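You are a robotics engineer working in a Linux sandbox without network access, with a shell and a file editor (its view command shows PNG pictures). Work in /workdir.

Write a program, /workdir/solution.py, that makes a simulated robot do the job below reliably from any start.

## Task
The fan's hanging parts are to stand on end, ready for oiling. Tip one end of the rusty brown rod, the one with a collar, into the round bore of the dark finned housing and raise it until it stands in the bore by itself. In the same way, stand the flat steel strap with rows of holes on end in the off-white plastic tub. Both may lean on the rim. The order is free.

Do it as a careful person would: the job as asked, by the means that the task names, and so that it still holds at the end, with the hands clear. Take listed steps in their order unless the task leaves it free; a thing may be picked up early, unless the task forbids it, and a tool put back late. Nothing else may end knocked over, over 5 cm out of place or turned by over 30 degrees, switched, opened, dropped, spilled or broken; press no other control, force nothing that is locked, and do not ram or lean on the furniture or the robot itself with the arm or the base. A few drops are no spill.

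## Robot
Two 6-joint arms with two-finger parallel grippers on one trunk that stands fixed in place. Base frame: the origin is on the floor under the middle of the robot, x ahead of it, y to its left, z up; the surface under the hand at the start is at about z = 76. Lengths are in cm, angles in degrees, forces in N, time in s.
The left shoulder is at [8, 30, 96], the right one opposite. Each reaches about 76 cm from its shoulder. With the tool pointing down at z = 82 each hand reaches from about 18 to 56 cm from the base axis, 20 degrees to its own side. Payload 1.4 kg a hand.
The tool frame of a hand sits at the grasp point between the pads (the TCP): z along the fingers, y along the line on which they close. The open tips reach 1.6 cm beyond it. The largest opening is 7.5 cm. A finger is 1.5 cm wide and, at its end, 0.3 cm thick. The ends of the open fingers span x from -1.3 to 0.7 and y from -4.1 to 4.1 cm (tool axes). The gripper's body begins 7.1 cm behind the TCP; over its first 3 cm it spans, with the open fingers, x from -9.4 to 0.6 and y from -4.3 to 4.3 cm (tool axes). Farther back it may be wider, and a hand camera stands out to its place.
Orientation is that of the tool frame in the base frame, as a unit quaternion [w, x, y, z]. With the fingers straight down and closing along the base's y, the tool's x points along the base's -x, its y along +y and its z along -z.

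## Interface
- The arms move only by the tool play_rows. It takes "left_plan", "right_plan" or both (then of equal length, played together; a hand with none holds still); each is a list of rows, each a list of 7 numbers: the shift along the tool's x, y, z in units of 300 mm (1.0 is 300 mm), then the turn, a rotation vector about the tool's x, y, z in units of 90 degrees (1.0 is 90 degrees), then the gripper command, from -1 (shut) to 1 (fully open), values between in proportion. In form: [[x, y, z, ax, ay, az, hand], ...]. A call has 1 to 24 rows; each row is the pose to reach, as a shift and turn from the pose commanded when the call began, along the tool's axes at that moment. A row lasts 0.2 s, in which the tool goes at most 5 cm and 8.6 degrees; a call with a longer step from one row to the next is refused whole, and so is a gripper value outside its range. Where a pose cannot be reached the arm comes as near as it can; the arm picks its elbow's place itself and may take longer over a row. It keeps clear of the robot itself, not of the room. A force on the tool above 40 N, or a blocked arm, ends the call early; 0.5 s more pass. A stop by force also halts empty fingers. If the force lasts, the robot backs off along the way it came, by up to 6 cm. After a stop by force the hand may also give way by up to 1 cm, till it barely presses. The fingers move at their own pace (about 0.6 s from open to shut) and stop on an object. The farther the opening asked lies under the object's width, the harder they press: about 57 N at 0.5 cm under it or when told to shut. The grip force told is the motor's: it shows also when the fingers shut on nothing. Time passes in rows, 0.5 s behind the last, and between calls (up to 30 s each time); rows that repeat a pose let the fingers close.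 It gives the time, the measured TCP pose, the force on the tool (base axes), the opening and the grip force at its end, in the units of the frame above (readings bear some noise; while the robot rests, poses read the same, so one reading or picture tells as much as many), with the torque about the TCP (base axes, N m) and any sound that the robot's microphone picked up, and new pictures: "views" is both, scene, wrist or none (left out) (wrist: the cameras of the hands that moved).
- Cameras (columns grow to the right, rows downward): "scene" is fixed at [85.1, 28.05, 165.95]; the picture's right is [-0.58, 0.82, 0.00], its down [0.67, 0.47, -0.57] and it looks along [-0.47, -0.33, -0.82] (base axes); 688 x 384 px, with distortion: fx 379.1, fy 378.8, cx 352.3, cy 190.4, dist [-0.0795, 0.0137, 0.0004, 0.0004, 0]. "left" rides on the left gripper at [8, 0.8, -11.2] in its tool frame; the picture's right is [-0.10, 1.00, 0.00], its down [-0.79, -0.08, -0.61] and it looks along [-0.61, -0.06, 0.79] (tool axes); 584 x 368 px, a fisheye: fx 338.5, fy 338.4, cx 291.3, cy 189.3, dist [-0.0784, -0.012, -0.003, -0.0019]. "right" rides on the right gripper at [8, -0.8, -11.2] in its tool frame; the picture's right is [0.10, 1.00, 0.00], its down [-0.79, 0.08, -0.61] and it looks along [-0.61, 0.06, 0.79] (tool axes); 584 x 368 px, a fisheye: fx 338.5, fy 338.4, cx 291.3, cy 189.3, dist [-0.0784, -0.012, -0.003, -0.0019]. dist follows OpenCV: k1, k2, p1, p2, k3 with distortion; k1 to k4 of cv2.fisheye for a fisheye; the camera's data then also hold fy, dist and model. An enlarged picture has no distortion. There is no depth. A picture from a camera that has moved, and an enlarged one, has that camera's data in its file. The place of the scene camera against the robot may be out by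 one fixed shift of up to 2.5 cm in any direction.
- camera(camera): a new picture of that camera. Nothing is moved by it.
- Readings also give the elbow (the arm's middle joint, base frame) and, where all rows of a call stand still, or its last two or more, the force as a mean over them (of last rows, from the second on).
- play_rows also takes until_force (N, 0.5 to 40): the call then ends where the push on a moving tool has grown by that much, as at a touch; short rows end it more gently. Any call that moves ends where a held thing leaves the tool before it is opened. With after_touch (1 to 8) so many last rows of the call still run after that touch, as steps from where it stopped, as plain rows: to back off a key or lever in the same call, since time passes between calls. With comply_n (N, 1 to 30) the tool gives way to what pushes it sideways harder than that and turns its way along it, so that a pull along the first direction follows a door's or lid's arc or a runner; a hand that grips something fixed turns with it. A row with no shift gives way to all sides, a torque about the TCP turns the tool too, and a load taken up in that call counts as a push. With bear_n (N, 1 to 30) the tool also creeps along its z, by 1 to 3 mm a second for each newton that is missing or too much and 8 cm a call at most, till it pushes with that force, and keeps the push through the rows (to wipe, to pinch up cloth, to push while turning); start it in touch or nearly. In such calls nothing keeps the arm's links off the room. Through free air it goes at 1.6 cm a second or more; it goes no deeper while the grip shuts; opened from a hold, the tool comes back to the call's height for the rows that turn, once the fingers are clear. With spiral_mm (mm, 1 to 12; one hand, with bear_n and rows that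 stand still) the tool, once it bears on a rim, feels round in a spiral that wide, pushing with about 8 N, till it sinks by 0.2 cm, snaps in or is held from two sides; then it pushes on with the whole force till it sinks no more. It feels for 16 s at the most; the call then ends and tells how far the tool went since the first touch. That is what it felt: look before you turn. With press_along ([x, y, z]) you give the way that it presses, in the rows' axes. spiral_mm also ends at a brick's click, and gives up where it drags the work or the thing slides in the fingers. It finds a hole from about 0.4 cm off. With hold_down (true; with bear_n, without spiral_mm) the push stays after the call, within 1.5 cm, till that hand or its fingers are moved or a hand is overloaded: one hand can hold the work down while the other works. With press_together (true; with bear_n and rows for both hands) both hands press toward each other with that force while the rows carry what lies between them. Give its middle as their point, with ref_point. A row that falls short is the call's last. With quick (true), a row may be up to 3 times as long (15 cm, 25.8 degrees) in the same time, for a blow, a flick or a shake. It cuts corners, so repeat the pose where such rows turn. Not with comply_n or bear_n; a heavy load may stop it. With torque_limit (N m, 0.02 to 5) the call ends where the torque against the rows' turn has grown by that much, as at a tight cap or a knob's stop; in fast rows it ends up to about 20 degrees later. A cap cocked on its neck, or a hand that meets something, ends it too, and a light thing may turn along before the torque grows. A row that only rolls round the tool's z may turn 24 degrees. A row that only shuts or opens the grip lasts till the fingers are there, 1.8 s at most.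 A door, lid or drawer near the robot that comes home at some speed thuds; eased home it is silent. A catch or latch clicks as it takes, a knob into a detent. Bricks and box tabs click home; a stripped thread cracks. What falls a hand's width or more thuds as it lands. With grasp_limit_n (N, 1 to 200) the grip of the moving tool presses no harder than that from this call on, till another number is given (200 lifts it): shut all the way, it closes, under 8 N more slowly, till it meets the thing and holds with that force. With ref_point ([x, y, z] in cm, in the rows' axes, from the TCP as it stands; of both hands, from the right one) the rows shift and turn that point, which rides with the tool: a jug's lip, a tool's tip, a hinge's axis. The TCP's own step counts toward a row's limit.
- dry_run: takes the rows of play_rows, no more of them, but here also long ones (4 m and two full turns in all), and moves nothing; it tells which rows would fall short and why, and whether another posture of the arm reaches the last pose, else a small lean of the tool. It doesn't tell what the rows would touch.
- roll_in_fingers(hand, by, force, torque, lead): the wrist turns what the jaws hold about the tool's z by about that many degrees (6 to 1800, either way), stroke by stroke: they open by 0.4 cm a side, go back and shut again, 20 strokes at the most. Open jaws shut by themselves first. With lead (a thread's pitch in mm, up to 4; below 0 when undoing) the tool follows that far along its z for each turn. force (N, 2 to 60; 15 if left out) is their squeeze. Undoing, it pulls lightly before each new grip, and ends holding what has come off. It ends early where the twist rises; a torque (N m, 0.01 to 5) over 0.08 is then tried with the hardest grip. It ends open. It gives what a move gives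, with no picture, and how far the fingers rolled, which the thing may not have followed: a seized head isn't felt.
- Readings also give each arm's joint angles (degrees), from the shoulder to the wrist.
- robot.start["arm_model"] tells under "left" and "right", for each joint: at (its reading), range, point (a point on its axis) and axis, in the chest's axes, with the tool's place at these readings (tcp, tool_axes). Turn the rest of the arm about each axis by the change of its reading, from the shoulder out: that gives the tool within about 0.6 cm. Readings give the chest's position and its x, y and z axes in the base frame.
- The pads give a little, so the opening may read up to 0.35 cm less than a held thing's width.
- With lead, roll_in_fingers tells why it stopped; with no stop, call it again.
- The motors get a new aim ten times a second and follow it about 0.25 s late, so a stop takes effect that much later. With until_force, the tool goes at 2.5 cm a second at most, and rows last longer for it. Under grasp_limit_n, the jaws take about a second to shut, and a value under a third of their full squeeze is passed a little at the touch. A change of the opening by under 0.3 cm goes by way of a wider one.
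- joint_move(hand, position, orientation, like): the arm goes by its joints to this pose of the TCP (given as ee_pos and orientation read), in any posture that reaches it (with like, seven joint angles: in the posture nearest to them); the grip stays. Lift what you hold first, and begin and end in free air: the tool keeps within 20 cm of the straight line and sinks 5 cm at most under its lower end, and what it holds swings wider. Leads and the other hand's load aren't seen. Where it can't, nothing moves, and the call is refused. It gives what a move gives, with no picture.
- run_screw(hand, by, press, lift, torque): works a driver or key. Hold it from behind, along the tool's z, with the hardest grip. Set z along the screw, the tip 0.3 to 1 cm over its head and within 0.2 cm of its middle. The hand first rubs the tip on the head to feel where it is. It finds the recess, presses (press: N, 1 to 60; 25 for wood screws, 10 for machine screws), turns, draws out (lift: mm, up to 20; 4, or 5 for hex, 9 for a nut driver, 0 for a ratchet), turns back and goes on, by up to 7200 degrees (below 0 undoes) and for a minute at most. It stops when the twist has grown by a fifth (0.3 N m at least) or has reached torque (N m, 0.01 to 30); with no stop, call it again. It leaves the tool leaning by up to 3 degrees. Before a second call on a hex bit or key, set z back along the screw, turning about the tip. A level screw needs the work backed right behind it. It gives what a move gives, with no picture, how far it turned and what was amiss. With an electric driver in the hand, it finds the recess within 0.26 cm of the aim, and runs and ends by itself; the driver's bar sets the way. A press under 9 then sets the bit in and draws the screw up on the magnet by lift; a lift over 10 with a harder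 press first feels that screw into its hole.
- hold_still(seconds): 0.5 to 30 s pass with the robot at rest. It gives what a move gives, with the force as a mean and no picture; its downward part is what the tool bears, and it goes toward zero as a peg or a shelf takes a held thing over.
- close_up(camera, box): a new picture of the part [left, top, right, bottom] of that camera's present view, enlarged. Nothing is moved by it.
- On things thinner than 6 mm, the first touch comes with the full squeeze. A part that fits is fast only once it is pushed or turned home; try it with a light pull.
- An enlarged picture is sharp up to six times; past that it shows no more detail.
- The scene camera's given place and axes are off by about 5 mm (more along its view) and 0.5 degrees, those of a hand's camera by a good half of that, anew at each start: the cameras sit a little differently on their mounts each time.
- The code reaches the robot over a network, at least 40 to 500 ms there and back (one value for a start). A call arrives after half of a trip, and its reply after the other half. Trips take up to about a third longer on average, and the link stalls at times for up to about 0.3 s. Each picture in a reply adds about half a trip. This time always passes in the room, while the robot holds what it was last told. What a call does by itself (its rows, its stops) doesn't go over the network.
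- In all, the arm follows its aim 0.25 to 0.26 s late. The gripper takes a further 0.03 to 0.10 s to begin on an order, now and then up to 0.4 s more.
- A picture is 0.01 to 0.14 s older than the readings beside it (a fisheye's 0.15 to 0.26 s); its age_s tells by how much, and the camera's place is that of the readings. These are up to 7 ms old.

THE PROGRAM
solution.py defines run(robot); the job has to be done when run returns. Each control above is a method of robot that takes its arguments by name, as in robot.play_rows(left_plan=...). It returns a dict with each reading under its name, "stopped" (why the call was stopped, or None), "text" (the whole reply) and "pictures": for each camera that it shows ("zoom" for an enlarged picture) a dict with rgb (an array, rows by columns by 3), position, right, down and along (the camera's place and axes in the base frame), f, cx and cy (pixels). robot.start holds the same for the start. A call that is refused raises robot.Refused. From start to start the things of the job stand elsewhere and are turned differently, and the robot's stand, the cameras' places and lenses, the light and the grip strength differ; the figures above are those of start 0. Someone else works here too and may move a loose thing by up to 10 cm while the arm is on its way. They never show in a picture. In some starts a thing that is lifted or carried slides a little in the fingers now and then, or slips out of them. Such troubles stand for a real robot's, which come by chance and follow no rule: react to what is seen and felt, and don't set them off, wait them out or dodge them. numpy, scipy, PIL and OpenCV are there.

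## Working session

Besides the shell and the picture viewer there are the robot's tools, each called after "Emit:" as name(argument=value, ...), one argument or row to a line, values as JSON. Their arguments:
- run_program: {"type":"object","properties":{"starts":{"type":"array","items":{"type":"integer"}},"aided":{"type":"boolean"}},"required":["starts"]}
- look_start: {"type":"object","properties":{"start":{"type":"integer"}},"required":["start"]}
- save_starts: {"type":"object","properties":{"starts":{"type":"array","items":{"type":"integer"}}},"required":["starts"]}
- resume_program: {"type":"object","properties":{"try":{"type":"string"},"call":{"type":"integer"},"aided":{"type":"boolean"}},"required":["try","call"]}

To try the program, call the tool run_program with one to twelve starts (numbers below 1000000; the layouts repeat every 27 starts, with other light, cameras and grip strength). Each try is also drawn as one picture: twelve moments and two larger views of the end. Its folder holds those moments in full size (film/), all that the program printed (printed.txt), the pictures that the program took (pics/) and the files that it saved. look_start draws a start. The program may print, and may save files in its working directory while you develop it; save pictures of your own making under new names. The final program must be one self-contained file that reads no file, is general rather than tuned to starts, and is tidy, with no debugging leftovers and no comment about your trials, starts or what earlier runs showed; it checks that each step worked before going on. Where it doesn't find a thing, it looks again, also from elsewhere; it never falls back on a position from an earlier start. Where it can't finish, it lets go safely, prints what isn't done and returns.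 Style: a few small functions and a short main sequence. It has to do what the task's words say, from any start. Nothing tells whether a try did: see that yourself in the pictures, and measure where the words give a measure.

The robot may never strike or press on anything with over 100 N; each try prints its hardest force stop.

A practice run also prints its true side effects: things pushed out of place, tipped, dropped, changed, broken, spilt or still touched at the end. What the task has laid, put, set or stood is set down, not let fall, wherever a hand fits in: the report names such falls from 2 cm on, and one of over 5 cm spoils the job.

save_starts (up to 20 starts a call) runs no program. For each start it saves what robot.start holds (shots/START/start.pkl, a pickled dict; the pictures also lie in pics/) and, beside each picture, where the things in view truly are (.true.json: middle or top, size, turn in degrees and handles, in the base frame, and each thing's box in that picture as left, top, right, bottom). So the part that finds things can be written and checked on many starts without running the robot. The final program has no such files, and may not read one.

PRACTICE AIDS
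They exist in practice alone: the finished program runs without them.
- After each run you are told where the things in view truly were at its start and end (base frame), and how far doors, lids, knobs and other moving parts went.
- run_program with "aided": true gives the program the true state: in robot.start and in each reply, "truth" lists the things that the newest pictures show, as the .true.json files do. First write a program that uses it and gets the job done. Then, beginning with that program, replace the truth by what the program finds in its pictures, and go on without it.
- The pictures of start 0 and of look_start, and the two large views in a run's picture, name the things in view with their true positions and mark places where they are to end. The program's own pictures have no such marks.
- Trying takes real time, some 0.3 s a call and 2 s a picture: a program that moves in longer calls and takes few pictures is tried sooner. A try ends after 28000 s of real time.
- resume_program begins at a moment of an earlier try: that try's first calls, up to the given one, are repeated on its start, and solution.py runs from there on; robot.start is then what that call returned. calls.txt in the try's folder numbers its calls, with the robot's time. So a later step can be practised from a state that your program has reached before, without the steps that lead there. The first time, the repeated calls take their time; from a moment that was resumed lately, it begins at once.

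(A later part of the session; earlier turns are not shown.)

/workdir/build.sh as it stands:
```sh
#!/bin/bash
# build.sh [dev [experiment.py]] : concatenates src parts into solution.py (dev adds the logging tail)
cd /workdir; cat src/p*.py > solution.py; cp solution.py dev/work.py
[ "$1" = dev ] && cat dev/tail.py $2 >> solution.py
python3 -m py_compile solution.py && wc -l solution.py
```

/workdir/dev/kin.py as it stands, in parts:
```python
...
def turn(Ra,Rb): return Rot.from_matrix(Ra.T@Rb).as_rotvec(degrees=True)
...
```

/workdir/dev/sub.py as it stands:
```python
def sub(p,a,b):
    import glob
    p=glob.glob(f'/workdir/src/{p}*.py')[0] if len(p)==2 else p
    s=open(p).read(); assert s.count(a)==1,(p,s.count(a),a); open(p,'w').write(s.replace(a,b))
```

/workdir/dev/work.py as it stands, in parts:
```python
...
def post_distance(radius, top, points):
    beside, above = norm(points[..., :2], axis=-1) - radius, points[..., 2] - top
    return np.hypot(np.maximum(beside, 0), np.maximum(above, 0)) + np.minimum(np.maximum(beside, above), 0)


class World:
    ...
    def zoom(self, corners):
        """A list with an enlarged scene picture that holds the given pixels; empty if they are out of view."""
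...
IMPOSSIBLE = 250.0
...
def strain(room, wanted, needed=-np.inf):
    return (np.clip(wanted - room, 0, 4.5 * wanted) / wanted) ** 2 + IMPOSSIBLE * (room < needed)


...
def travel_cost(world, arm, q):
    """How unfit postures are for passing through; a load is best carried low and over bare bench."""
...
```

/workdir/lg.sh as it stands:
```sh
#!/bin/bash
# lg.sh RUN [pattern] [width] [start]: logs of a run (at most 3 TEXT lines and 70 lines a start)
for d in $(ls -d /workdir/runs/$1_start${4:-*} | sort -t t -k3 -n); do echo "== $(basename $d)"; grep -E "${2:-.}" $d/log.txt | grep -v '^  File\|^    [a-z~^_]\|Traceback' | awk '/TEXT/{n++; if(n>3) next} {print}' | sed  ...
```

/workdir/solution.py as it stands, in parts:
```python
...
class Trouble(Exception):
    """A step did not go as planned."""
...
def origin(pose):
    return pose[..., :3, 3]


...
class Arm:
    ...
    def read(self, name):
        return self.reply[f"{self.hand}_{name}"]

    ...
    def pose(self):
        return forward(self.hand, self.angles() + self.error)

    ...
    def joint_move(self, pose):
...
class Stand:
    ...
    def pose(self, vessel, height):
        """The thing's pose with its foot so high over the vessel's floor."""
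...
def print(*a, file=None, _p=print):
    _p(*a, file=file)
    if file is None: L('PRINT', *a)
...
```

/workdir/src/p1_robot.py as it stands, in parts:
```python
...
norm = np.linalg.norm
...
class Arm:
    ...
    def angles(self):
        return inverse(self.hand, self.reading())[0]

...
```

```bash
cd /workdir/dev; python3 - <<'E'
from sub import sub
sub('p5','''(90, -90), range(-48, 49, 4)):''','''(90, -90), (-38, -27, -20, 20, 27, 38)):''')
E
cd ..; ./build.sh dev; cd dev; (OMP_NUM_THREADS=1 python3 v11.py 0 1 2 3 4 5 6 7 8 9 10 11 12 13 > /tmp/a.txt &  OMP_NUM_THREADS=1 python3 v11.py 14 15 16 17 18 19 20 21 22 23 24 25 26 > /tmp/b.txt; wait) ; cat /tmp/a.txt /tmp/b.txt | cut -c1-135
```

```text
1487 solution.py
0 strap 1.0 l turn0 off4.7 side-0 pitch22 STAND d75 face0 lean0 tilt24/10 take 0.8 sag2.1 spare6.8 room2.4/3.2 5s
0 rod 0.0 r turn180 off7 side-18 pitch0 SLIDE [19. -6.] 78 -> [27. -5.] 80 10s
0 rod 0.5 l turn0 off3 side-0 pitch0 STAND d76 face0 lean45 tilt22/9 take 0.0 sag6.4 spare4.7 room3.1/4.1 5s
1 strap 5.2 r turn180 off4.7 side-0 pitch0 STAND d30 face50 lean180 tilt24/22 take 2.0 sag0.8 spare6.0 room1.8/2.7 19s
1 rod 0.0 r turn180 off-1.5 side-0 pitch12 SLIDE [ 21. -13.] 11 -> [ 46. -19.] -44 10s
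1 rod 0.3 r turn0 off3 side-0 pitch12 STAND d57 face-10 lean90 tilt9/9 take 0.2 sag5.9 spare10.6 room3.2/4.1 5s
2 strap 1.1 l turn0 off4.7 side-0 pitch22 STAND d78 face10 lean0 tilt24/10 take 0.6 sag2.1 spare3.9 room2.4/6.3 4s
2 rod 0.0 r turn180 off1 side-0 pitch12 SLIDE [23. -8.] 49 -> [30. -7.] 61 14s
2 rod 0.6 l turn0 off3 side-0 pitch0 STAND d77 face10 lean315 tilt22/9 take 0.0 sag6.4 spare4.0 room3.1/4.3 5s
3 strap 0.0 l turn180 off3.5 side-0 pitch12 SLIDE [17. 49.] 26 -> [21. 53.] 15 12s
3 strap 0.8 l turn180 off4.7 side-0 pitch12 STAND d49 face0 lean180 tilt10/10 take 0.1 sag1.6 spare12.5 room2.4/3.6 5s
3 rod 0.7 l turn0 off3 side-0 pitch0 STAND d54 face-20 lean270 tilt9/9 take 0.0 sag5.3 spare6.0 room3.1/4.1 5s
4 strap 5.6 l turn180 off4.7 side-0 pitch12 STAND d75 face0 lean0 tilt10/10 take 1.7 sag2.0 spare4.4 room0.9/0.8 18s
4 rod 0.0 r turn180 off1 side-0 pitch0 RELAY [ 32. -25.] 111 -> [ 30. -25.] 76 18s
4 rod 1.8 r turn0 off1 side-0 pitch12 STAND d77 face20 lean0 tilt22/9 take 0.0 sag5.9 spare3.3 room1.8/2.4 5s
5 strap 0.8 l turn180 off4.7 side-0 pitch0 STAND d65 face0 lean180 tilt10/10 take 0.0 sag1.8 spare7.9 room2.4/11.2 4s
5 rod 0.0 l turn180 off1 side-0 pitch12 SLIDE [23.  9.] -38 -> [28. 18.] -87 12s
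5 rod 1.3 l turn0 off1 side-0 pitch12 STAND d73 face0 lean0 tilt9/9 take 0.0 sag6.2 spare3.2 room1.8/3.2 4s
6 strap 0.8 l turn180 off4.7 side-0 pitch0 STAND d66 face0 lean180 tilt10/10 take 0.0 sag1.8 spare7.0 room2.4/9.3 5s
6 rod 1.3 l turn0 off1 side-0 pitch12 STAND d73 face0 lean0 tilt9/9 take 0.0 sag6.2 spare3.2 room1.8/3.2 4s
7 strap 8.3 r turn180 off3.5 side-0 pitch-10 STAND d33 face50 lean180 tilt24/22 take 2.9 sag0.9 spare5.3 room0.7/6.3 20s
7 rod 1.4 r turn0 off1 side-0 pitch12 STAND d57 face-20 lean0 tilt9/9 take 0.0 sag5.6 spare5.8 room1.8/3.2 5s
8 strap 0.0 l turn180 off0 side-0 pitch0 RELAY [43. 16.] 72 -> [40.  9.] -14 29s
8 strap 1.2 r turn0 off4.7 side-0 pitch22 STAND d76 face20 lean0 tilt24/10 take 0.1 sag1.9 spare4.3 room2.4/9.0 3s
8 rod 0.0 r turn180 off1 side-0 pitch-10 RELAY [ 54. -20.] 80 -> [37.  7.] 84 9s
8 rod 1.2 l turn0 off1 side-0 pitch12 STAND d70 face0 lean0 tilt9/9 take 0.0 sag6.2 spare5.3 room1.8/3.2 4s
9 strap 5.5 r turn180 off4.7 side-0 pitch-10 STAND d31 face50 lean180 tilt24/22 take 0.3 sag0.9 spare5.0 room1.8/2.2 3s
9 rod 0.0 l turn180 off1 side-0 pitch0 RELAY [25. -7.] -93 -> [32. -8.] -130 8s
9 rod 1.3 r turn0 off1 side-0 pitch12 STAND d58 face10 lean0 tilt9/9 take 0.1 sag6.1 spare5.4 room1.8/3.1 3s
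10 strap 5.5 r turn180 off4.7 side-0 pitch0 STAND d29 face60 lean180 tilt24/22 take 0.0 sag1.0 spare5.6 room1.8/5.8 2s
10 rod 0.0 l turn180 off1 side-0 pitch0 SLIDE [31. -9.] -158 -> [34. -9.] -149 12s
10 rod 0.7 r turn0 off3 side-0 pitch0 STAND d54 face-20 lean270 tilt9/9 take 0.0 sag5.3 spare6.2 room3.1/4.1 5s
11 strap 0.8 l turn180 off4.7 side-0 pitch0 STAND d49 face10 lean180 tilt10/10 take 0.0 sag1.7 spare6.6 room2.4/3.1 4s
11 rod 0.0 l turn180 off3 side-0 pitch0 SLIDE [20. 15.] 46 -> [34. -1.] -55 6s
11 rod 0.0 r turn180 off1 side-0 pitch0 RELAY [34. -1.] -55 -> [31.  5.] 98 15s
11 rod 1.5 l turn0 off1 side-0 pitch12 STAND d53 face-20 lean0 tilt9/9 take 0.0 sag5.6 spare4.4 room1.8/3.2 5s
12 strap 0.8 l turn180 off4.7 side-0 pitch0 STAND d66 face10 lean180 tilt10/10 take 0.0 sag1.7 spare6.2 room2.4/3.9 4s
12 rod 0.0 l turn0 off-1.5 side18 pitch0 RELAY [21. -2.] 90 -> [26.  1.] 93 11s
12 rod 1.3 l turn0 off1 side-0 pitch12 STAND d73 face0 lean0 tilt9/9 take 0.0 sag6.2 spare3.2 room1.8/3.2 3s
13 strap 0.0 r turn180 off0 side-0 pitch0 RELAY [ 45. -17.] -22 -> [ 46. -13.] -82 13s
13 strap 1.3 r turn180 off4.7 side-0 pitch30 STAND d22 face-60 lean180 tilt10/10 take 0.1 sag0.9 spare3.0 room2.6/4.6 2s
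13 rod 0.3 r turn0 off3 side-0 pitch12 STAND d56 face-10 lean90 tilt9/9 take 0.0 sag5.9 spare11.3 room3.2/4.1 3s
14 strap 3.2 l turn180 off3.5 side-0 pitch0 STAND d58 face40 lean180 tilt10/10 take 0.2 sag1.4 spare9.3 room1.2/4.0 5s
14 rod 0.0 l turn0 off-1.5 side-0 pitch12 SLIDE [24.  8.] 115 -> [27. 11.] 113 11s
14 rod 0.3 l turn0 off3 side-0 pitch12 STAND d54 face-10 lean90 tilt9/9 take 0.0 sag5.9 spare10.7 room3.2/4.1 6s
15 strap 0.0 l turn180 off3.5 side-0 pitch12 SLIDE [18. 42.] -2 -> [19. 49.] -5 11s
15 strap 0.8 l turn180 off4.7 side-0 pitch12 STAND d53 face0 lean180 tilt10/10 take 0.0 sag1.6 spare13.9 room2.4/3.0 4s
15 rod 0.8 l turn0 off3 side-0 pitch0 STAND d53 face-20 lean270 tilt9/9 take 0.0 sag5.3 spare5.6 room3.1/4.1 5s
16 strap 0.8 l turn180 off4.7 side-0 pitch12 STAND d64 face0 lean180 tilt10/10 take 0.0 sag1.6 spare6.1 room2.4/2.3 4s
16 rod 0.0 l turn0 off-1.5 side-0 pitch-10 RELAY [28. 16.] 98 -> [32. 19.] 118 14s
16 rod 1.2 l turn0 off1 side-0 pitch12 STAND d64 face0 lean0 tilt9/9 take 0.0 sag6.2 spare7.4 room1.8/3.2 5s
17 strap 1.1 l turn180 off4.7 side-0 pitch0 STAND d68 face20 lean180 tilt10/10 take 0.0 sag1.7 spare3.3 room2.4/4.1 5s
17 rod 0.0 l turn180 off3 side-0 pitch12 SLIDE [24. -4.] 55 -> [30. -5.] 63 17s
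17 rod 0.4 l turn0 off3 side-0 pitch0 STAND d72 face0 lean45 tilt9/9 take 0.1 sag6.3 spare4.1 room3.1/4.0 5s
18 strap 0.8 l turn180 off4.7 side-0 pitch12 STAND d53 face0 lean180 tilt10/10 take 0.0 sag1.6 spare13.9 room2.4/6.1 5s
18 rod 0.0 PUSH l turn0 off18.2 side20 pitch0 SLIDE [18. 14.] 89 -> [22. 21.] 104 7s
18 rod 0.0 l turn0 off1 side18 pitch0 SLIDE [22. 21.] 104 -> [25. 20.] 96 9s
18 rod 0.3 l turn0 off3 side-0 pitch12 STAND d54 face-10 lean90 tilt9/9 take 0.0 sag5.9 spare10.7 room3.2/4.1 5s
19 strap 0.0 l turn180 off0 side-0 pitch-20 RELAY [62. 31.] 41 -> [36. 21.] -62 8s
19 strap 0.7 r turn180 off4.7 side-0 pitch22 STAND d74 face0 lean0 tilt10/10 take 3.6 sag1.9 spare3.6 room2.4/14.5 4s
19 rod 0.0 l turn180 off1 side-0 pitch0 RELAY [36.  6.] -31 -> [39. 11.] -105 15s
19 rod 1.2 l turn0 off1 side-0 pitch12 STAND d72 face0 lean0 tilt9/9 take 0.0 sag6.2 spare3.7 room1.8/3.2 4s
20 strap 0.0 r turn180 off0 side-0 pitch-20 RELAY [ 57. -13.] -18 -> [ 51. -16.] -61 9s
20 strap 1.1 r turn0 off4.7 side-0 pitch12 STAND d32 face-30 lean180 tilt10/10 take 0.0 sag1.3 spare4.8 room2.4/2.9 4s
20 rod 0.0 r turn180 off5 side-0 pitch12 SLIDE [ 17. -19.] -31 -> [ 32. -13.] 50 7s
20 rod 0.0 r turn180 off1 side-0 pitch0 RELAY [ 32. -13.] 50 -> [ 38. -12.] -47 20s
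20 rod 1.3 r turn0 off1 side-0 pitch12 STAND d58 face10 lean0 tilt9/9 take 0.0 sag6.1 spare5.5 room1.8/2.7 5s
21 strap 0.8 l turn180 off4.7 side-0 pitch0 STAND d61 face10 lean180 tilt10/10 take 4.6 sag1.7 spare11.1 room2.4/3.0 5s
21 rod 1.6 l turn0 off5 side-0 pitch24 STAND d72 face0 lean0 tilt22/9 take 5.1 sag6.7 spare6.6 room5.7/5.8 17s
22 strap 0.0 PUSH l turn180 off5.7 side-0 pitch0 SLIDE [25. 41.] 48 -> [25. 46.] 48 11s
22 strap 0.8 l turn180 off4.7 side-0 pitch0 STAND d47 face10 lean180 tilt10/10 take 0.2 sag1.7 spare5.8 room2.4/3.0 4s
22 rod 0.3 l turn0 off3 side-0 pitch12 STAND d52 face-10 lean90 tilt9/9 take 0.1 sag5.9 spare10.3 room3.2/4.1 5s
23 strap 0.0 PUSH l turn0 off2 side7 pitch-19 SLIDE [18. 50.] 63 -> [28. 41.] 63 9s
23 strap 0.8 l turn180 off4.7 side-0 pitch0 STAND d54 face10 lean180 tilt10/10 take 0.0 sag1.7 spare8.5 room2.4/3.0 4s
23 rod 0.0 l turn0 off-1.5 side18 pitch-10 RELAY [22. 11.] 87 -> [26. 14.] 103 7s
23 rod 1.4 l turn0 off1 side-0 pitch12 STAND d54 face-10 lean0 tilt9/9 take 0.0 sag6.0 spare4.2 room1.8/3.2 4s
24 strap 0.0 PUSH l turn180 off5.7 side13 pitch-15 SLIDE [56. 13.] 47 -> [56. 18.] 47 6s
24 strap 0.0 l turn180 off0 side-0 pitch-10 RELAY [56. 18.] 47 -> [30. 10.] -52 10s
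24 strap 1.0 r turn180 off4.7 side-0 pitch22 STAND d78 face0 lean0 tilt24/10 take 1.0 sag2.1 spare4.8 room2.4/10.2 4s
24 rod 0.0 r turn180 off1 side-0 pitch-10 RELAY [46. -7.] 79 -> [37.  7.] 84 12s
24 rod 1.3 l turn0 off1 side-0 pitch12 STAND d73 face0 lean0 tilt9/9 take 0.0 sag6.2 spare3.2 room1.8/3.2 3s
25 strap 1.3 l turn180 off4.7 side-0 pitch0 STAND d66 face-10 lean180 tilt10/10 take 1.4 sag1.7 spare6.6 room2.4/1.6 4s
25 rod 0.0 r turn180 off1 side-0 pitch0 RELAY [ 32. -10.] 95 -> [30. -4.] 68 13s
25 rod 0.5 l turn0 off3 side-0 pitch0 STAND d74 face0 lean315 tilt22/9 take 0.0 sag6.4 spare6.5 room3.1/4.1 4s
26 strap 1.7 r turn180 off4.7 side-0 pitch0 STAND d34 face40 lean180 tilt10/10 take 0.0 sag1.2 spare4.7 room2.4/3.5 4s
26 rod 0.0 r turn0 off3 side-0 pitch0 SLIDE [ 26. -13.] -128 -> [ 50. -13.] -71 8s
26 rod 0.6 r turn0 off3 side-0 pitch0 STAND d54 face-20 lean270 tilt9/9 take 0.0 sag5.3 spare6.2 room3.1/4.1 3s
```

```bash
cd /workdir/dev; python3 - <<'E'
from sub import sub
sub('p1','''        turn = np.roll(Rotation.from_matrix(pose[:3, :3]).as_quat(), 1)
        try:
            self.reply = self.robot.joint_move(hand=self.hand, position=origin(pose).tolist(), orientation=turn.tolist(), like=self.read("joint angles"))
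''','''        place, turn = origin(pose).tolist(), np.roll(Rotation.from_matrix(pose[:3, :3]).as_quat(), 1).tolist()
        try:
            self.reply = self.robot.joint_move(hand=self.hand, position=place, orientation=turn, like=self.read("joint angles"))
''')
sub('p5','''        picks.append(poses[clear][:count])
    return''','''        picks.append(poses[clear][:count])
    if not any(map(len, picks)):
        raise Trouble(f"no clear spot is seen for the {thing.name}")
    return''')
E
cd ..; ./build.sh; awk '{ if (length($0)>138) print FILENAME": "FNR": "length($0) }' src/*.py; python3 - <<'E'
import ast,collections,re
src=open('/workdir/solution.py').read();t=ast.parse(src)
names=collections.Counter(re.findall(r'[A-Za-z_]\w*',re.sub(r'""".*?"""','',src,flags=re.S)))
for n in ast.walk(t):
    if isinstance(n,(ast.FunctionDef,ast.ClassDef)) and names[n.name]<2: print('unused',n.name)
    if isinstance(n,ast.FunctionDef):
        used={x.id for x in ast.walk(n) if isinstance(x,ast.Name) and isinstance(x.ctx,ast.Load)}
        st={x.id for x in ast.walk(n) if isinstance(x,ast.Name) and isinstance(x.ctx,ast.Store)}|{a.arg for a in n.args.args}
        if st-used-{'_','self'}: print(n.name,st-used-{'_','self'})
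        if n.end_lineno-n.lineno>20: print('long',n.name,n.end_lineno-n.lineno)
for n in t.body:
    if isinstance(n,ast.Assign):
        for x in ast.walk(n.targets[0]):
            if isinstance(x,ast.Name) and names[x.id]<2: print('unused const',x.id)
    if isinstance(n,(ast.Import,ast.ImportFrom)):
        for a in n.names:
            if names[a.asname or a.name]<2: print('unused import',a.name)
E
grep -n '#' solution.py | grep -v -- '-----'
```

```text
1386 solution.py
src/p3_find.py: 165: 139
src/p4_world.py: 71: 145
src/p4_world.py: 83: 139
src/p4_world.py: 130: 147
src/p5_plan.py: 134: 142
src/p5_plan.py: 252: 140
src/p5_plan.py: 269: 142
src/p5_plan.py: 284: 139
long adjust 27
unused run
90:GIVE = np.array([0, 0.06, 0.07, 0.51, 0.57, 0.57])      # how far 1 kg on a lever of 1 cm bends each joint
204:        # Rows that end with the arm far under their aim count as blocked, so there it goes by its joints instead.
465:    play: float = 0.0       # how far from a vessel's middle its thing touches the rim
772:    turned: int             # 180 if the foot is the lying thing's other end
773:    offset: float           # from the thing's middle to the fingertips, away from the foot
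774:    flat: np.ndarray        # the tool's pose in the thing's frame as it is taken
777:    pushing: bool = False   # the fingers are shut, and only push the thing
778:    swing: float = 0.0      # how far the foot has since sunk about the grip
801:    facing: float           # bearing of the hand from the thing
802:    leaning: float          # bearing toward which the top leans
1140:        load.swing = swing * np.clip((swing - 4) / 10, 0, 1)    # small readings are mostly noise
```

```bash
cd /workdir/dev; python3 - <<'E'
from sub import sub
sub('p4','''        return [view for low, high in boxes if ((pixels > low) & (pixels < high)).all(1).sum() > 12 for view in self.zoom(np.array([low, high]))]''',
'''        boxes = [corners for corners in boxes if ((pixels > corners[0]) & (pixels < corners[1])).all(1).sum() > 12]
        return [view for corners in boxes for view in self.zoom(corners)]''')
sub('p4','''                sure.append(post_distance(4 + thing.half_length / 2.2, 2 * thing.half_length - vessel.depth, points - origin(self.places[vessel])))''',
'''                radius, top = 4 + thing.half_length / 2.2, 2 * thing.half_length - vessel.depth
                sure.append(post_distance(radius, top, points - origin(self.places[vessel])))''')
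sub('p5','''        costs = (travel_cost''','''        costs = (travel_cost''')
sub('p5','''    costs = travel_cost(world, arm, q) + strain(spare, 3, 1) + (distance / 50) ** 2 + (slope / 80) ** 2 + norm(q - arm.angles(), axis=1) / 200
''','''    costs = travel_cost(world, arm, q) + strain(spare, 3, 1) + norm(q - arm.angles(), axis=1) / 200
    costs += (distance / 50) ** 2 + (slope / 80) ** 2
''')
sub('p5','''    useful = (finish < min(finish.min() + 4, IMPOSSIBLE)) | (take < min(take.min() + 8, IMPOSSIBLE)) | [grasp.cost < 0.2 for grasp in options]
''','''    useful = (finish < min(finish.min() + 4, IMPOSSIBLE)) | (take < min(take.min() + 8, IMPOSSIBLE))
    useful |= [grasp.cost < 0.2 for grasp in options]
''')
E
cd ..; rm -rf dev/src_v7; cp -r src dev/src_v7; ./build.sh dev
```

```text
1493 solution.py
```

Emit:
run_program(
  starts=[126,108,111,119,123,109],
)

```text
start 126: the program ran to its end; ended at 923 s after 418 calls; force stops 1, the hardest at 40 N; side effects: none; picture: runs/048_start126/film.png
truly, at the start (base frame, cm): short rusty down-rod middle [17.4, 14.3, 77.4], turned -90.0 degrees; bore of the finned housing top [53.4, 55.5, 75.9], turned 135.0 degrees; slotted strap middle [17.9, 49.0, 76.2], turned -121.0 degrees; plastic tub middle [52.7, 6.0, 80.3], turned 158.0 degrees; parts tray middle [42.4, 28.3, 77.2], turned 135.0 degrees; slot insulating paper middle [57.4, 41.6, 76.0]; leather wallet middle [66.5, 36.4, 77.4], turned 121.0 degrees; finned motor housing middle [54.9, 57.0, 82.7], turned 135.0 degrees; thin screwdriver middle [35.0, 59.9, 76.6], turned -98.0 degrees; hexagonal pot middle [30.3, 67.7, 78.0], turned 141.0 degrees; oil can middle [81.0, -16.6, 85.3], turned 155.0 degrees; burnt fan stator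 middle [83.4, 31.1, 83.7], turned 155.0 degrees
truly, at the end (base frame, cm): short rusty down-rod middle [54.3, 51.4, 91.1], turned -97.0 degrees; bore of the finned housing top [53.4, 55.5, 75.9], turned 135.0 degrees; slotted strap middle [57.0, 4.7, 83.3], turned -117.0 degrees; plastic tub middle [53.3, 5.9, 80.3], turned 158.0 degrees; grey fan top cover middle [6.1, 65.8, 83.3], turned 175.0 degrees; grey fan stator middle [6.1, 65.8, 85.3], turned 175.0 degrees; grey fan bottom cover middle [6.1, 65.8, 79.4], turned 175.0 degrees; notebook middle [5.7, 70.6, 76.8], turned 95.0 degrees; combination pliers middle [16.8, 68.2, 76.7], turned -99.0 degrees; combination pliers handle middle [18.5, 69.1, 76.7], turned to 0.0 degrees (shut 0.0, open 32.0); hexagonal pot middle [30.3, 67.7, 78.0], turned 141.0 degrees; short screwdriver middle [22.8, 72.5, 77.0], turned -83.0 degrees; pin punch middle [14.8, 78.5, 76.4], turned -92.0 degrees; thin screwdriver middle [35.0, 59.9, 76.6], turned -98.0 degrees; steel scale pan middle [1.0, 85.3, 81.6], turned 135.0 degrees; wire scale middle [-5.7, 82.6, 77.7], turned 115.0 degrees
truly, parts that move: combination pliers handle turns from 0 (shut) to 32 (open) degrees: 0 at the start, 0 to 0 on the way, 0 at the end
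stopped in row 6 (left hand): the held thing left the tool; the commanded pose is now the measured one
stopped in row 1 (left hand): the force on the tool passed its limit at 40 N (the readings are from after the stop); the commanded pose is now the measured one
stopped in row 8 (left hand): the held thing left the tool; the commanded pose is now the measured one
stopped in row 2 (left hand): the held thing left the tool; the commanded pose is now the measured one
Done: the strap in the tub.
Done: the rod in the housing.

start 108: the program ran to its end; ended at 1382 s after 393 calls; force stops 0; side effects: down rod on the floor; picture: runs/048_start108/film.png
truly, at the start (base frame, cm): short rusty down-rod middle [19.7, -5.8, 77.5], turned -103.0 degrees; slotted strap middle [40.5, 18.0, 76.2], turned 23.0 degrees; plastic tub middle [50.7, -31.4, 80.3], turned -108.0 degrees; grey fan top cover middle [50.8, 42.2, 83.3], turned 130.0 degrees; grey fan stator middle [50.8, 42.2, 85.3], turned 130.0 degrees; grey fan bottom cover middle [50.8, 42.2, 79.4], turned 130.0 degrees; notebook middle [54.0, 45.9, 76.8], turned 50.0 degrees; combination pliers middle [60.1, 36.4, 76.7], turned -144.0 degrees; parts tray middle [50.0, -10.0, 77.2], turned 90.0 degrees; combination pliers handle middle [62.0, 35.7, 76.7], turned to 0.0 degrees (shut 0.0, open 32.0); hexagonal pot middle [69.3, 26.5, 78.0], turned 96.0 degrees; short screwdriver middle [67.4, 35.2, 77.0], turned -128.0 degrees; pin punch middle [66.0, 45.0, 76.4], turned -137.0 degrees; rewound fan stator middle [60.0, -55.0, 83.7], turned 160.0 degrees; thin screwdriver middle [67.1, 17.6, 76.6], turned -143.0 degrees; rewound fan bottom cover middle [60.0, -55.0, 77.8], turned 160.0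 degrees
truly, at the end (base frame, cm): slotted strap middle [48.3, -27.8, 83.3], turned -146.0 degrees; plastic tub middle [50.5, -31.2, 80.3], turned -106.0 degrees; oil can middle [45.5, -69.0, 85.3], turned 110.0 degrees
truly, parts that move: combination pliers handle turns from 0 (shut) to 32 (open) degrees: 0 at the start, 0 to 0 on the way, 0 at the end; tare key slides from 0 (shut) to 2 (open) mm: -0 at the start, -0 to -0 on the way, -0 at the end
the left hand does not hold the rod
the rod is not seen standing in the housing
the rod is not seen standing in the housing
the rod is not seen standing in the housing
the rod is not seen standing in the housing
the rod is not seen standing in the housing
the rod is not seen standing in the housing
the rod is not seen standing in the housing
Done: the strap in the tub.
NOT done: the rod in the housing.

start 111: the program ran to its end; ended at 413 s after 169 calls; force stops 0; side effects: none; picture: runs/048_start111/film.png
truly, at the start (base frame, cm): short rusty down-rod middle [35.2, 11.1, 77.5], turned -36.0 degrees; bore of the finned housing top [49.9, 59.0, 75.9], turned 135.0 degrees; slotted strap middle [15.1, 49.1, 76.2], turned 117.0 degrees; plastic tub middle [51.6, 18.1, 80.3], turned -134.0 degrees; parts tray middle [38.9, 31.8, 77.2], turned 135.0 degrees; slot insulating paper middle [53.9, 45.1, 76.0]; leather wallet middle [63.0, 40.0, 77.4], turned 121.0 degrees; finned motor housing middle [51.4, 60.6, 82.7], turned 135.0 degrees; thin screwdriver middle [31.5, 63.4, 76.6], turned -98.0 degrees; oil can middle [77.5, -13.1, 85.3], turned 155.0 degrees; burnt fan stator middle [79.9, 34.6, 83.7], turned 155.0 degrees; burnt fan bottom cover middle [79.9, 34.6, 77.8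], turned 155.0 degrees; hexagonal pot middle [26.7, 71.3, 78.0], turned 141.0 degrees
truly, at the end (base frame, cm): short rusty down-rod middle [49.4, 63.1, 91.1], turned 102.0 degrees; slotted strap middle [56.5, 17.9, 83.3], turned 82.0 degrees; plastic tub middle [52.5, 18.5, 80.3], turned -139.0 degrees; grey fan top cover middle [2.5, 69.3, 83.3], turned 175.0 degrees; grey fan stator middle [2.5, 69.3, 85.3], turned 175.0 degrees; grey fan bottom cover middle [2.5, 69.3, 79.4], turned 175.0 degrees; combination pliers middle [13.2, 71.7, 76.7], turned -99.0 degrees; combination pliers handle middle [15.0, 72.6, 76.7], turned to 0.0 degrees (shut 0.0, open 32.0); notebook middle [2.2, 74.2, 76.8], turned 95.0 degrees; hexagonal pot middle [26.7, 71.3, 78.0], turned 141.0 degrees; thin screwdriver middle [31.5, 63.4, 76.6], turned -98.0 degrees; short screwdriver middle [19.3, 76.1, 77.0], turned -83.0 degrees; pin punch middle [11.3, 82.0, 76.4], turned -92.0 degrees; steel scale pan middle [-2.5, 88.8, 81.6], turned 135.0 degrees
truly, parts that move: combination pliers handle turns from 0 (shut) to 32 (open) degrees: 0 at the start, 0 to 0 on the way, 0 at the end
Done: the strap in the tub.
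Done: the rod in the housing.

start 119: the program ran to its end; ended at 457 s after 215 calls; force stops 0; side effects: none; picture: runs/048_start119/film.png
truly, at the start (base frame, cm): short rusty down-rod middle [20.2, 15.6, 77.4], turned -132.0 degrees; bore of the finned housing top [49.9, 59.0, 75.9], turned 135.0 degrees; slotted strap middle [20.0, 49.9, 76.2], turned 51.0 degrees; plastic tub middle [50.9, 12.4, 80.3], turned -114.0 degrees; parts tray middle [38.9, 31.8, 77.2], turned 135.0 degrees; slot insulating paper middle [53.9, 45.1, 76.0]; leather wallet middle [63.0, 40.0, 77.4], turned 121.0 degrees; finned motor housing middle [51.4, 60.6, 82.7], turned 135.0 degrees; thin screwdriver middle [31.5, 63.4, 76.6], turned -98.0 degrees; oil can middle [77.5, -13.1, 85.3], turned 155.0 degrees; burnt fan stator middle [79.9, 34.6, 83.7], turned 155.0 degrees; burnt fan bottom cover middle [79.9, 34.6, 77.8], turned 155.0 degrees; hexagonal pot middle [26.7, 71.3, 78.0], turned 141.0 degrees
truly, at the end (base frame, cm): short rusty down-rod middle [50.7, 55.0, 91.2], turned -89.0 degrees; slotted strap middle [55.0, 11.9, 83.3], turned 79.0 degrees; plastic tub middle [51.0, 12.4, 80.3], turned -114.0 degrees; grey fan top cover middle [2.5, 69.3, 83.3], turned 175.0 degrees; grey fan stator middle [2.5, 69.3, 85.3], turned 175.0 degrees; grey fan bottom cover middle [2.5, 69.3, 79.4], turned 175.0 degrees; combination pliers middle [13.2, 71.7, 76.7], turned -99.0 degrees; notebook middle [2.2, 74.2, 76.8], turned 95.0 degrees; combination pliers handle middle [15.0, 72.6, 76.7], turned to 0.0 degrees (shut 0.0, open 32.0); hexagonal pot middle [26.7, 71.3, 78.0], turned 141.0 degrees; short screwdriver middle [19.3, 76.1, 77.0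], turned -83.0 degrees; pin punch middle [11.3, 82.0, 76.4], turned -92.0 degrees; steel scale pan middle [-2.5, 88.8, 81.6], turned 135.0 degrees; wire scale middle [-9.3, 86.2, 77.7], turned 115.0 degrees
truly, parts that move: combination pliers handle turns from 0 (shut) to 32 (open) degrees: 0 at the start, 0 to 0 on the way, 0 at the end
Done: the strap in the tub.
Done: the rod in the housing.

start 123: the program ran to its end; ended at 525 s after 250 calls; force stops 0; side effects: none; picture: runs/048_start123/film.png
truly, at the start (base frame, cm): short rusty down-rod middle [40.9, 7.6, 77.5], turned -50.0 degrees; bore of the finned housing top [53.4, 55.5, 75.9], turned 135.0 degrees; slotted strap middle [19.9, 41.6, 76.2], turned 88.0 degrees; plastic tub middle [57.5, 12.0, 80.3], turned 110.0 degrees; parts tray middle [42.4, 28.3, 77.2], turned 135.0 degrees; slot insulating paper middle [57.4, 41.6, 76.0]; leather wallet middle [66.5, 36.4, 77.4], turned 121.0 degrees; finned motor housing middle [54.9, 57.0, 82.7], turned 135.0 degrees; thin screwdriver middle [35.0, 59.9, 76.6], turned -98.0 degrees; hexagonal pot middle [30.3, 67.7, 78.0], turned 141.0 degrees; oil can middle [81.0, -16.6, 85.3], turned 155.0 degrees; burnt fan stator middle [83.4, 31.1, 83.7], turned 155.0 degrees; burnt fan bottom cover middle [83.4, 31.1, 77.8], turned 155.0 degrees
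truly, at the end (base frame, cm): short rusty down-rod middle [55.1, 59.3, 91.2], turned 82.0 degrees; slotted strap middle [62.3, 11.3, 83.2], turned 78.0 degrees; plastic tub middle [58.5, 12.1, 80.3], turned 109.0 degrees; grey fan top cover middle [6.1, 65.8, 83.3], turned 175.0 degrees; grey fan stator middle [6.1, 65.8, 85.3], turned 175.0 degrees; grey fan bottom cover middle [6.1, 65.8, 79.4], turned 175.0 degrees; combination pliers middle [16.8, 68.2, 76.7], turned -99.0 degrees; combination pliers handle middle [18.5, 69.1, 76.7], turned to 0.0 degrees (shut 0.0, open 32.0); notebook middle [5.7, 70.6, 76.8], turned 95.0 degrees; hexagonal pot middle [30.3, 67.7, 78.0], turned 141.0 degrees; short screwdriver middle [22.8, 72.5, 77.0], turned -83.0 degrees; thin screwdriver middle [35.0, 59.9, 76.6], turned -98.0 degrees; pin punch middle [14.8, 78.5, 76.4], turned -92.0 degrees; steel scale pan middle [1.0, 85.3, 81.6], turned 135.0 degrees; old capacitor middle [9.7, 86.2, 77.0], turned 107.0 degrees; wire scale middle [-5.7, 82.6, 77.7], turned 115.0 degrees
truly, parts that move: combination pliers handle turns from 0 (shut) to 32 (open) degrees: 0 at the start, 0 to 0 on the way, 0 at the end
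stopped in row 2 (left hand): the arm was blocked; the commanded pose is now the measured one
Done: the strap in the tub.
Done: the rod in the housing.

start 109: the program ran to its end; ended at 1322 s after 566 calls; force stops 0; side effects: none; picture: runs/048_start109/film.png
truly, at the start (base frame, cm): short rusty down-rod middle [20.3, -13.1, 77.5], turned -167.0 degrees; bore of the finned housing top [59.0, -49.9, 75.9], turned 45.0 degrees; slotted strap middle [45.8, -16.7, 76.2], turned 128.0 degrees; plastic tub middle [18.0, -56.6, 80.3], turned 41.0 degrees; parts tray middle [31.8, -38.9, 77.2], turned 45.0 degrees; slot insulating paper middle [45.1, -53.9, 76.0]; thin screwdriver middle [63.4, -31.5, 76.6], turned 172.0 degrees; finned motor housing middle [60.6, -51.4, 82.7], turned 45.0 degrees; hexagonal pot middle [71.3, -26.7, 78.0], turned 51.0 degrees; leather wallet middle [40.0, -63.0, 77.4], turned 31.0 degrees; combination pliers handle middle [72.6, -15.0, 76.7], turned to 0.0 degrees (shut 0.0, open 32.0); combination pliers middle [71.7, -13.2, 76.7], turned 171.0 degrees; grey fan top cover middle [69.3, -2.5, 83.3], turned 85.0 degrees; grey fan stator middle [69.3, -2.5, 85.3], turned 85.0 degrees; grey fan bottom cover middle [69.3, -2.5, 79.4], turned 85.0 degrees; short screwdriver middle [76.1, -19.3, 77.0], turned -173.0 degrees
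truly, at the end (base frame, cm): short rusty down-rod middle [55.8, -52.5, 91.0], turned -156.0 degrees; bore of the finned housing top [59.1, -49.9, 75.9], turned 45.0 degrees; slotted strap middle [17.4, -61.1, 83.4], turned 167.0 degrees; plastic tub middle [18.2, -57.1, 80.3], turned 38.0 degrees; rewound fan stator middle [7.1, -77.8, 83.7], turned 115.0 degrees; rewound fan bottom cover middle [7.1, -77.8, 77.8], turned 115.0 degrees; oil can middle [-13.1, -77.5, 85.3], turned 65.0 degrees; parts tray middle [31.8, -38.9, 77.2], turned 45.0 degrees; leather wallet middle [40.0, -63.0, 77.4], turned 31.0 degrees
truly, parts that move: combination pliers handle turns from 0 (shut) to 32 (open) degrees: 0 at the start, 0 to 0 on the way, 0 at the end
stopped in row 19 (right hand): the held thing left the tool; the commanded pose is now the measured one
stopped in row 6 (right hand): the held thing left the tool; the commanded pose is now the measured one
stopped in row 2 (right hand): the held thing left the tool; the commanded pose is now the measured one
stopped in row 6 (right hand): the held thing left the tool; the commanded pose is now the measured one
the right hand does not hold the rod
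stopped in row 1 (right hand): the held thing left the tool; the commanded pose is now the measured one
Done: the strap in the tub.
Done: the rod in the housing.
```

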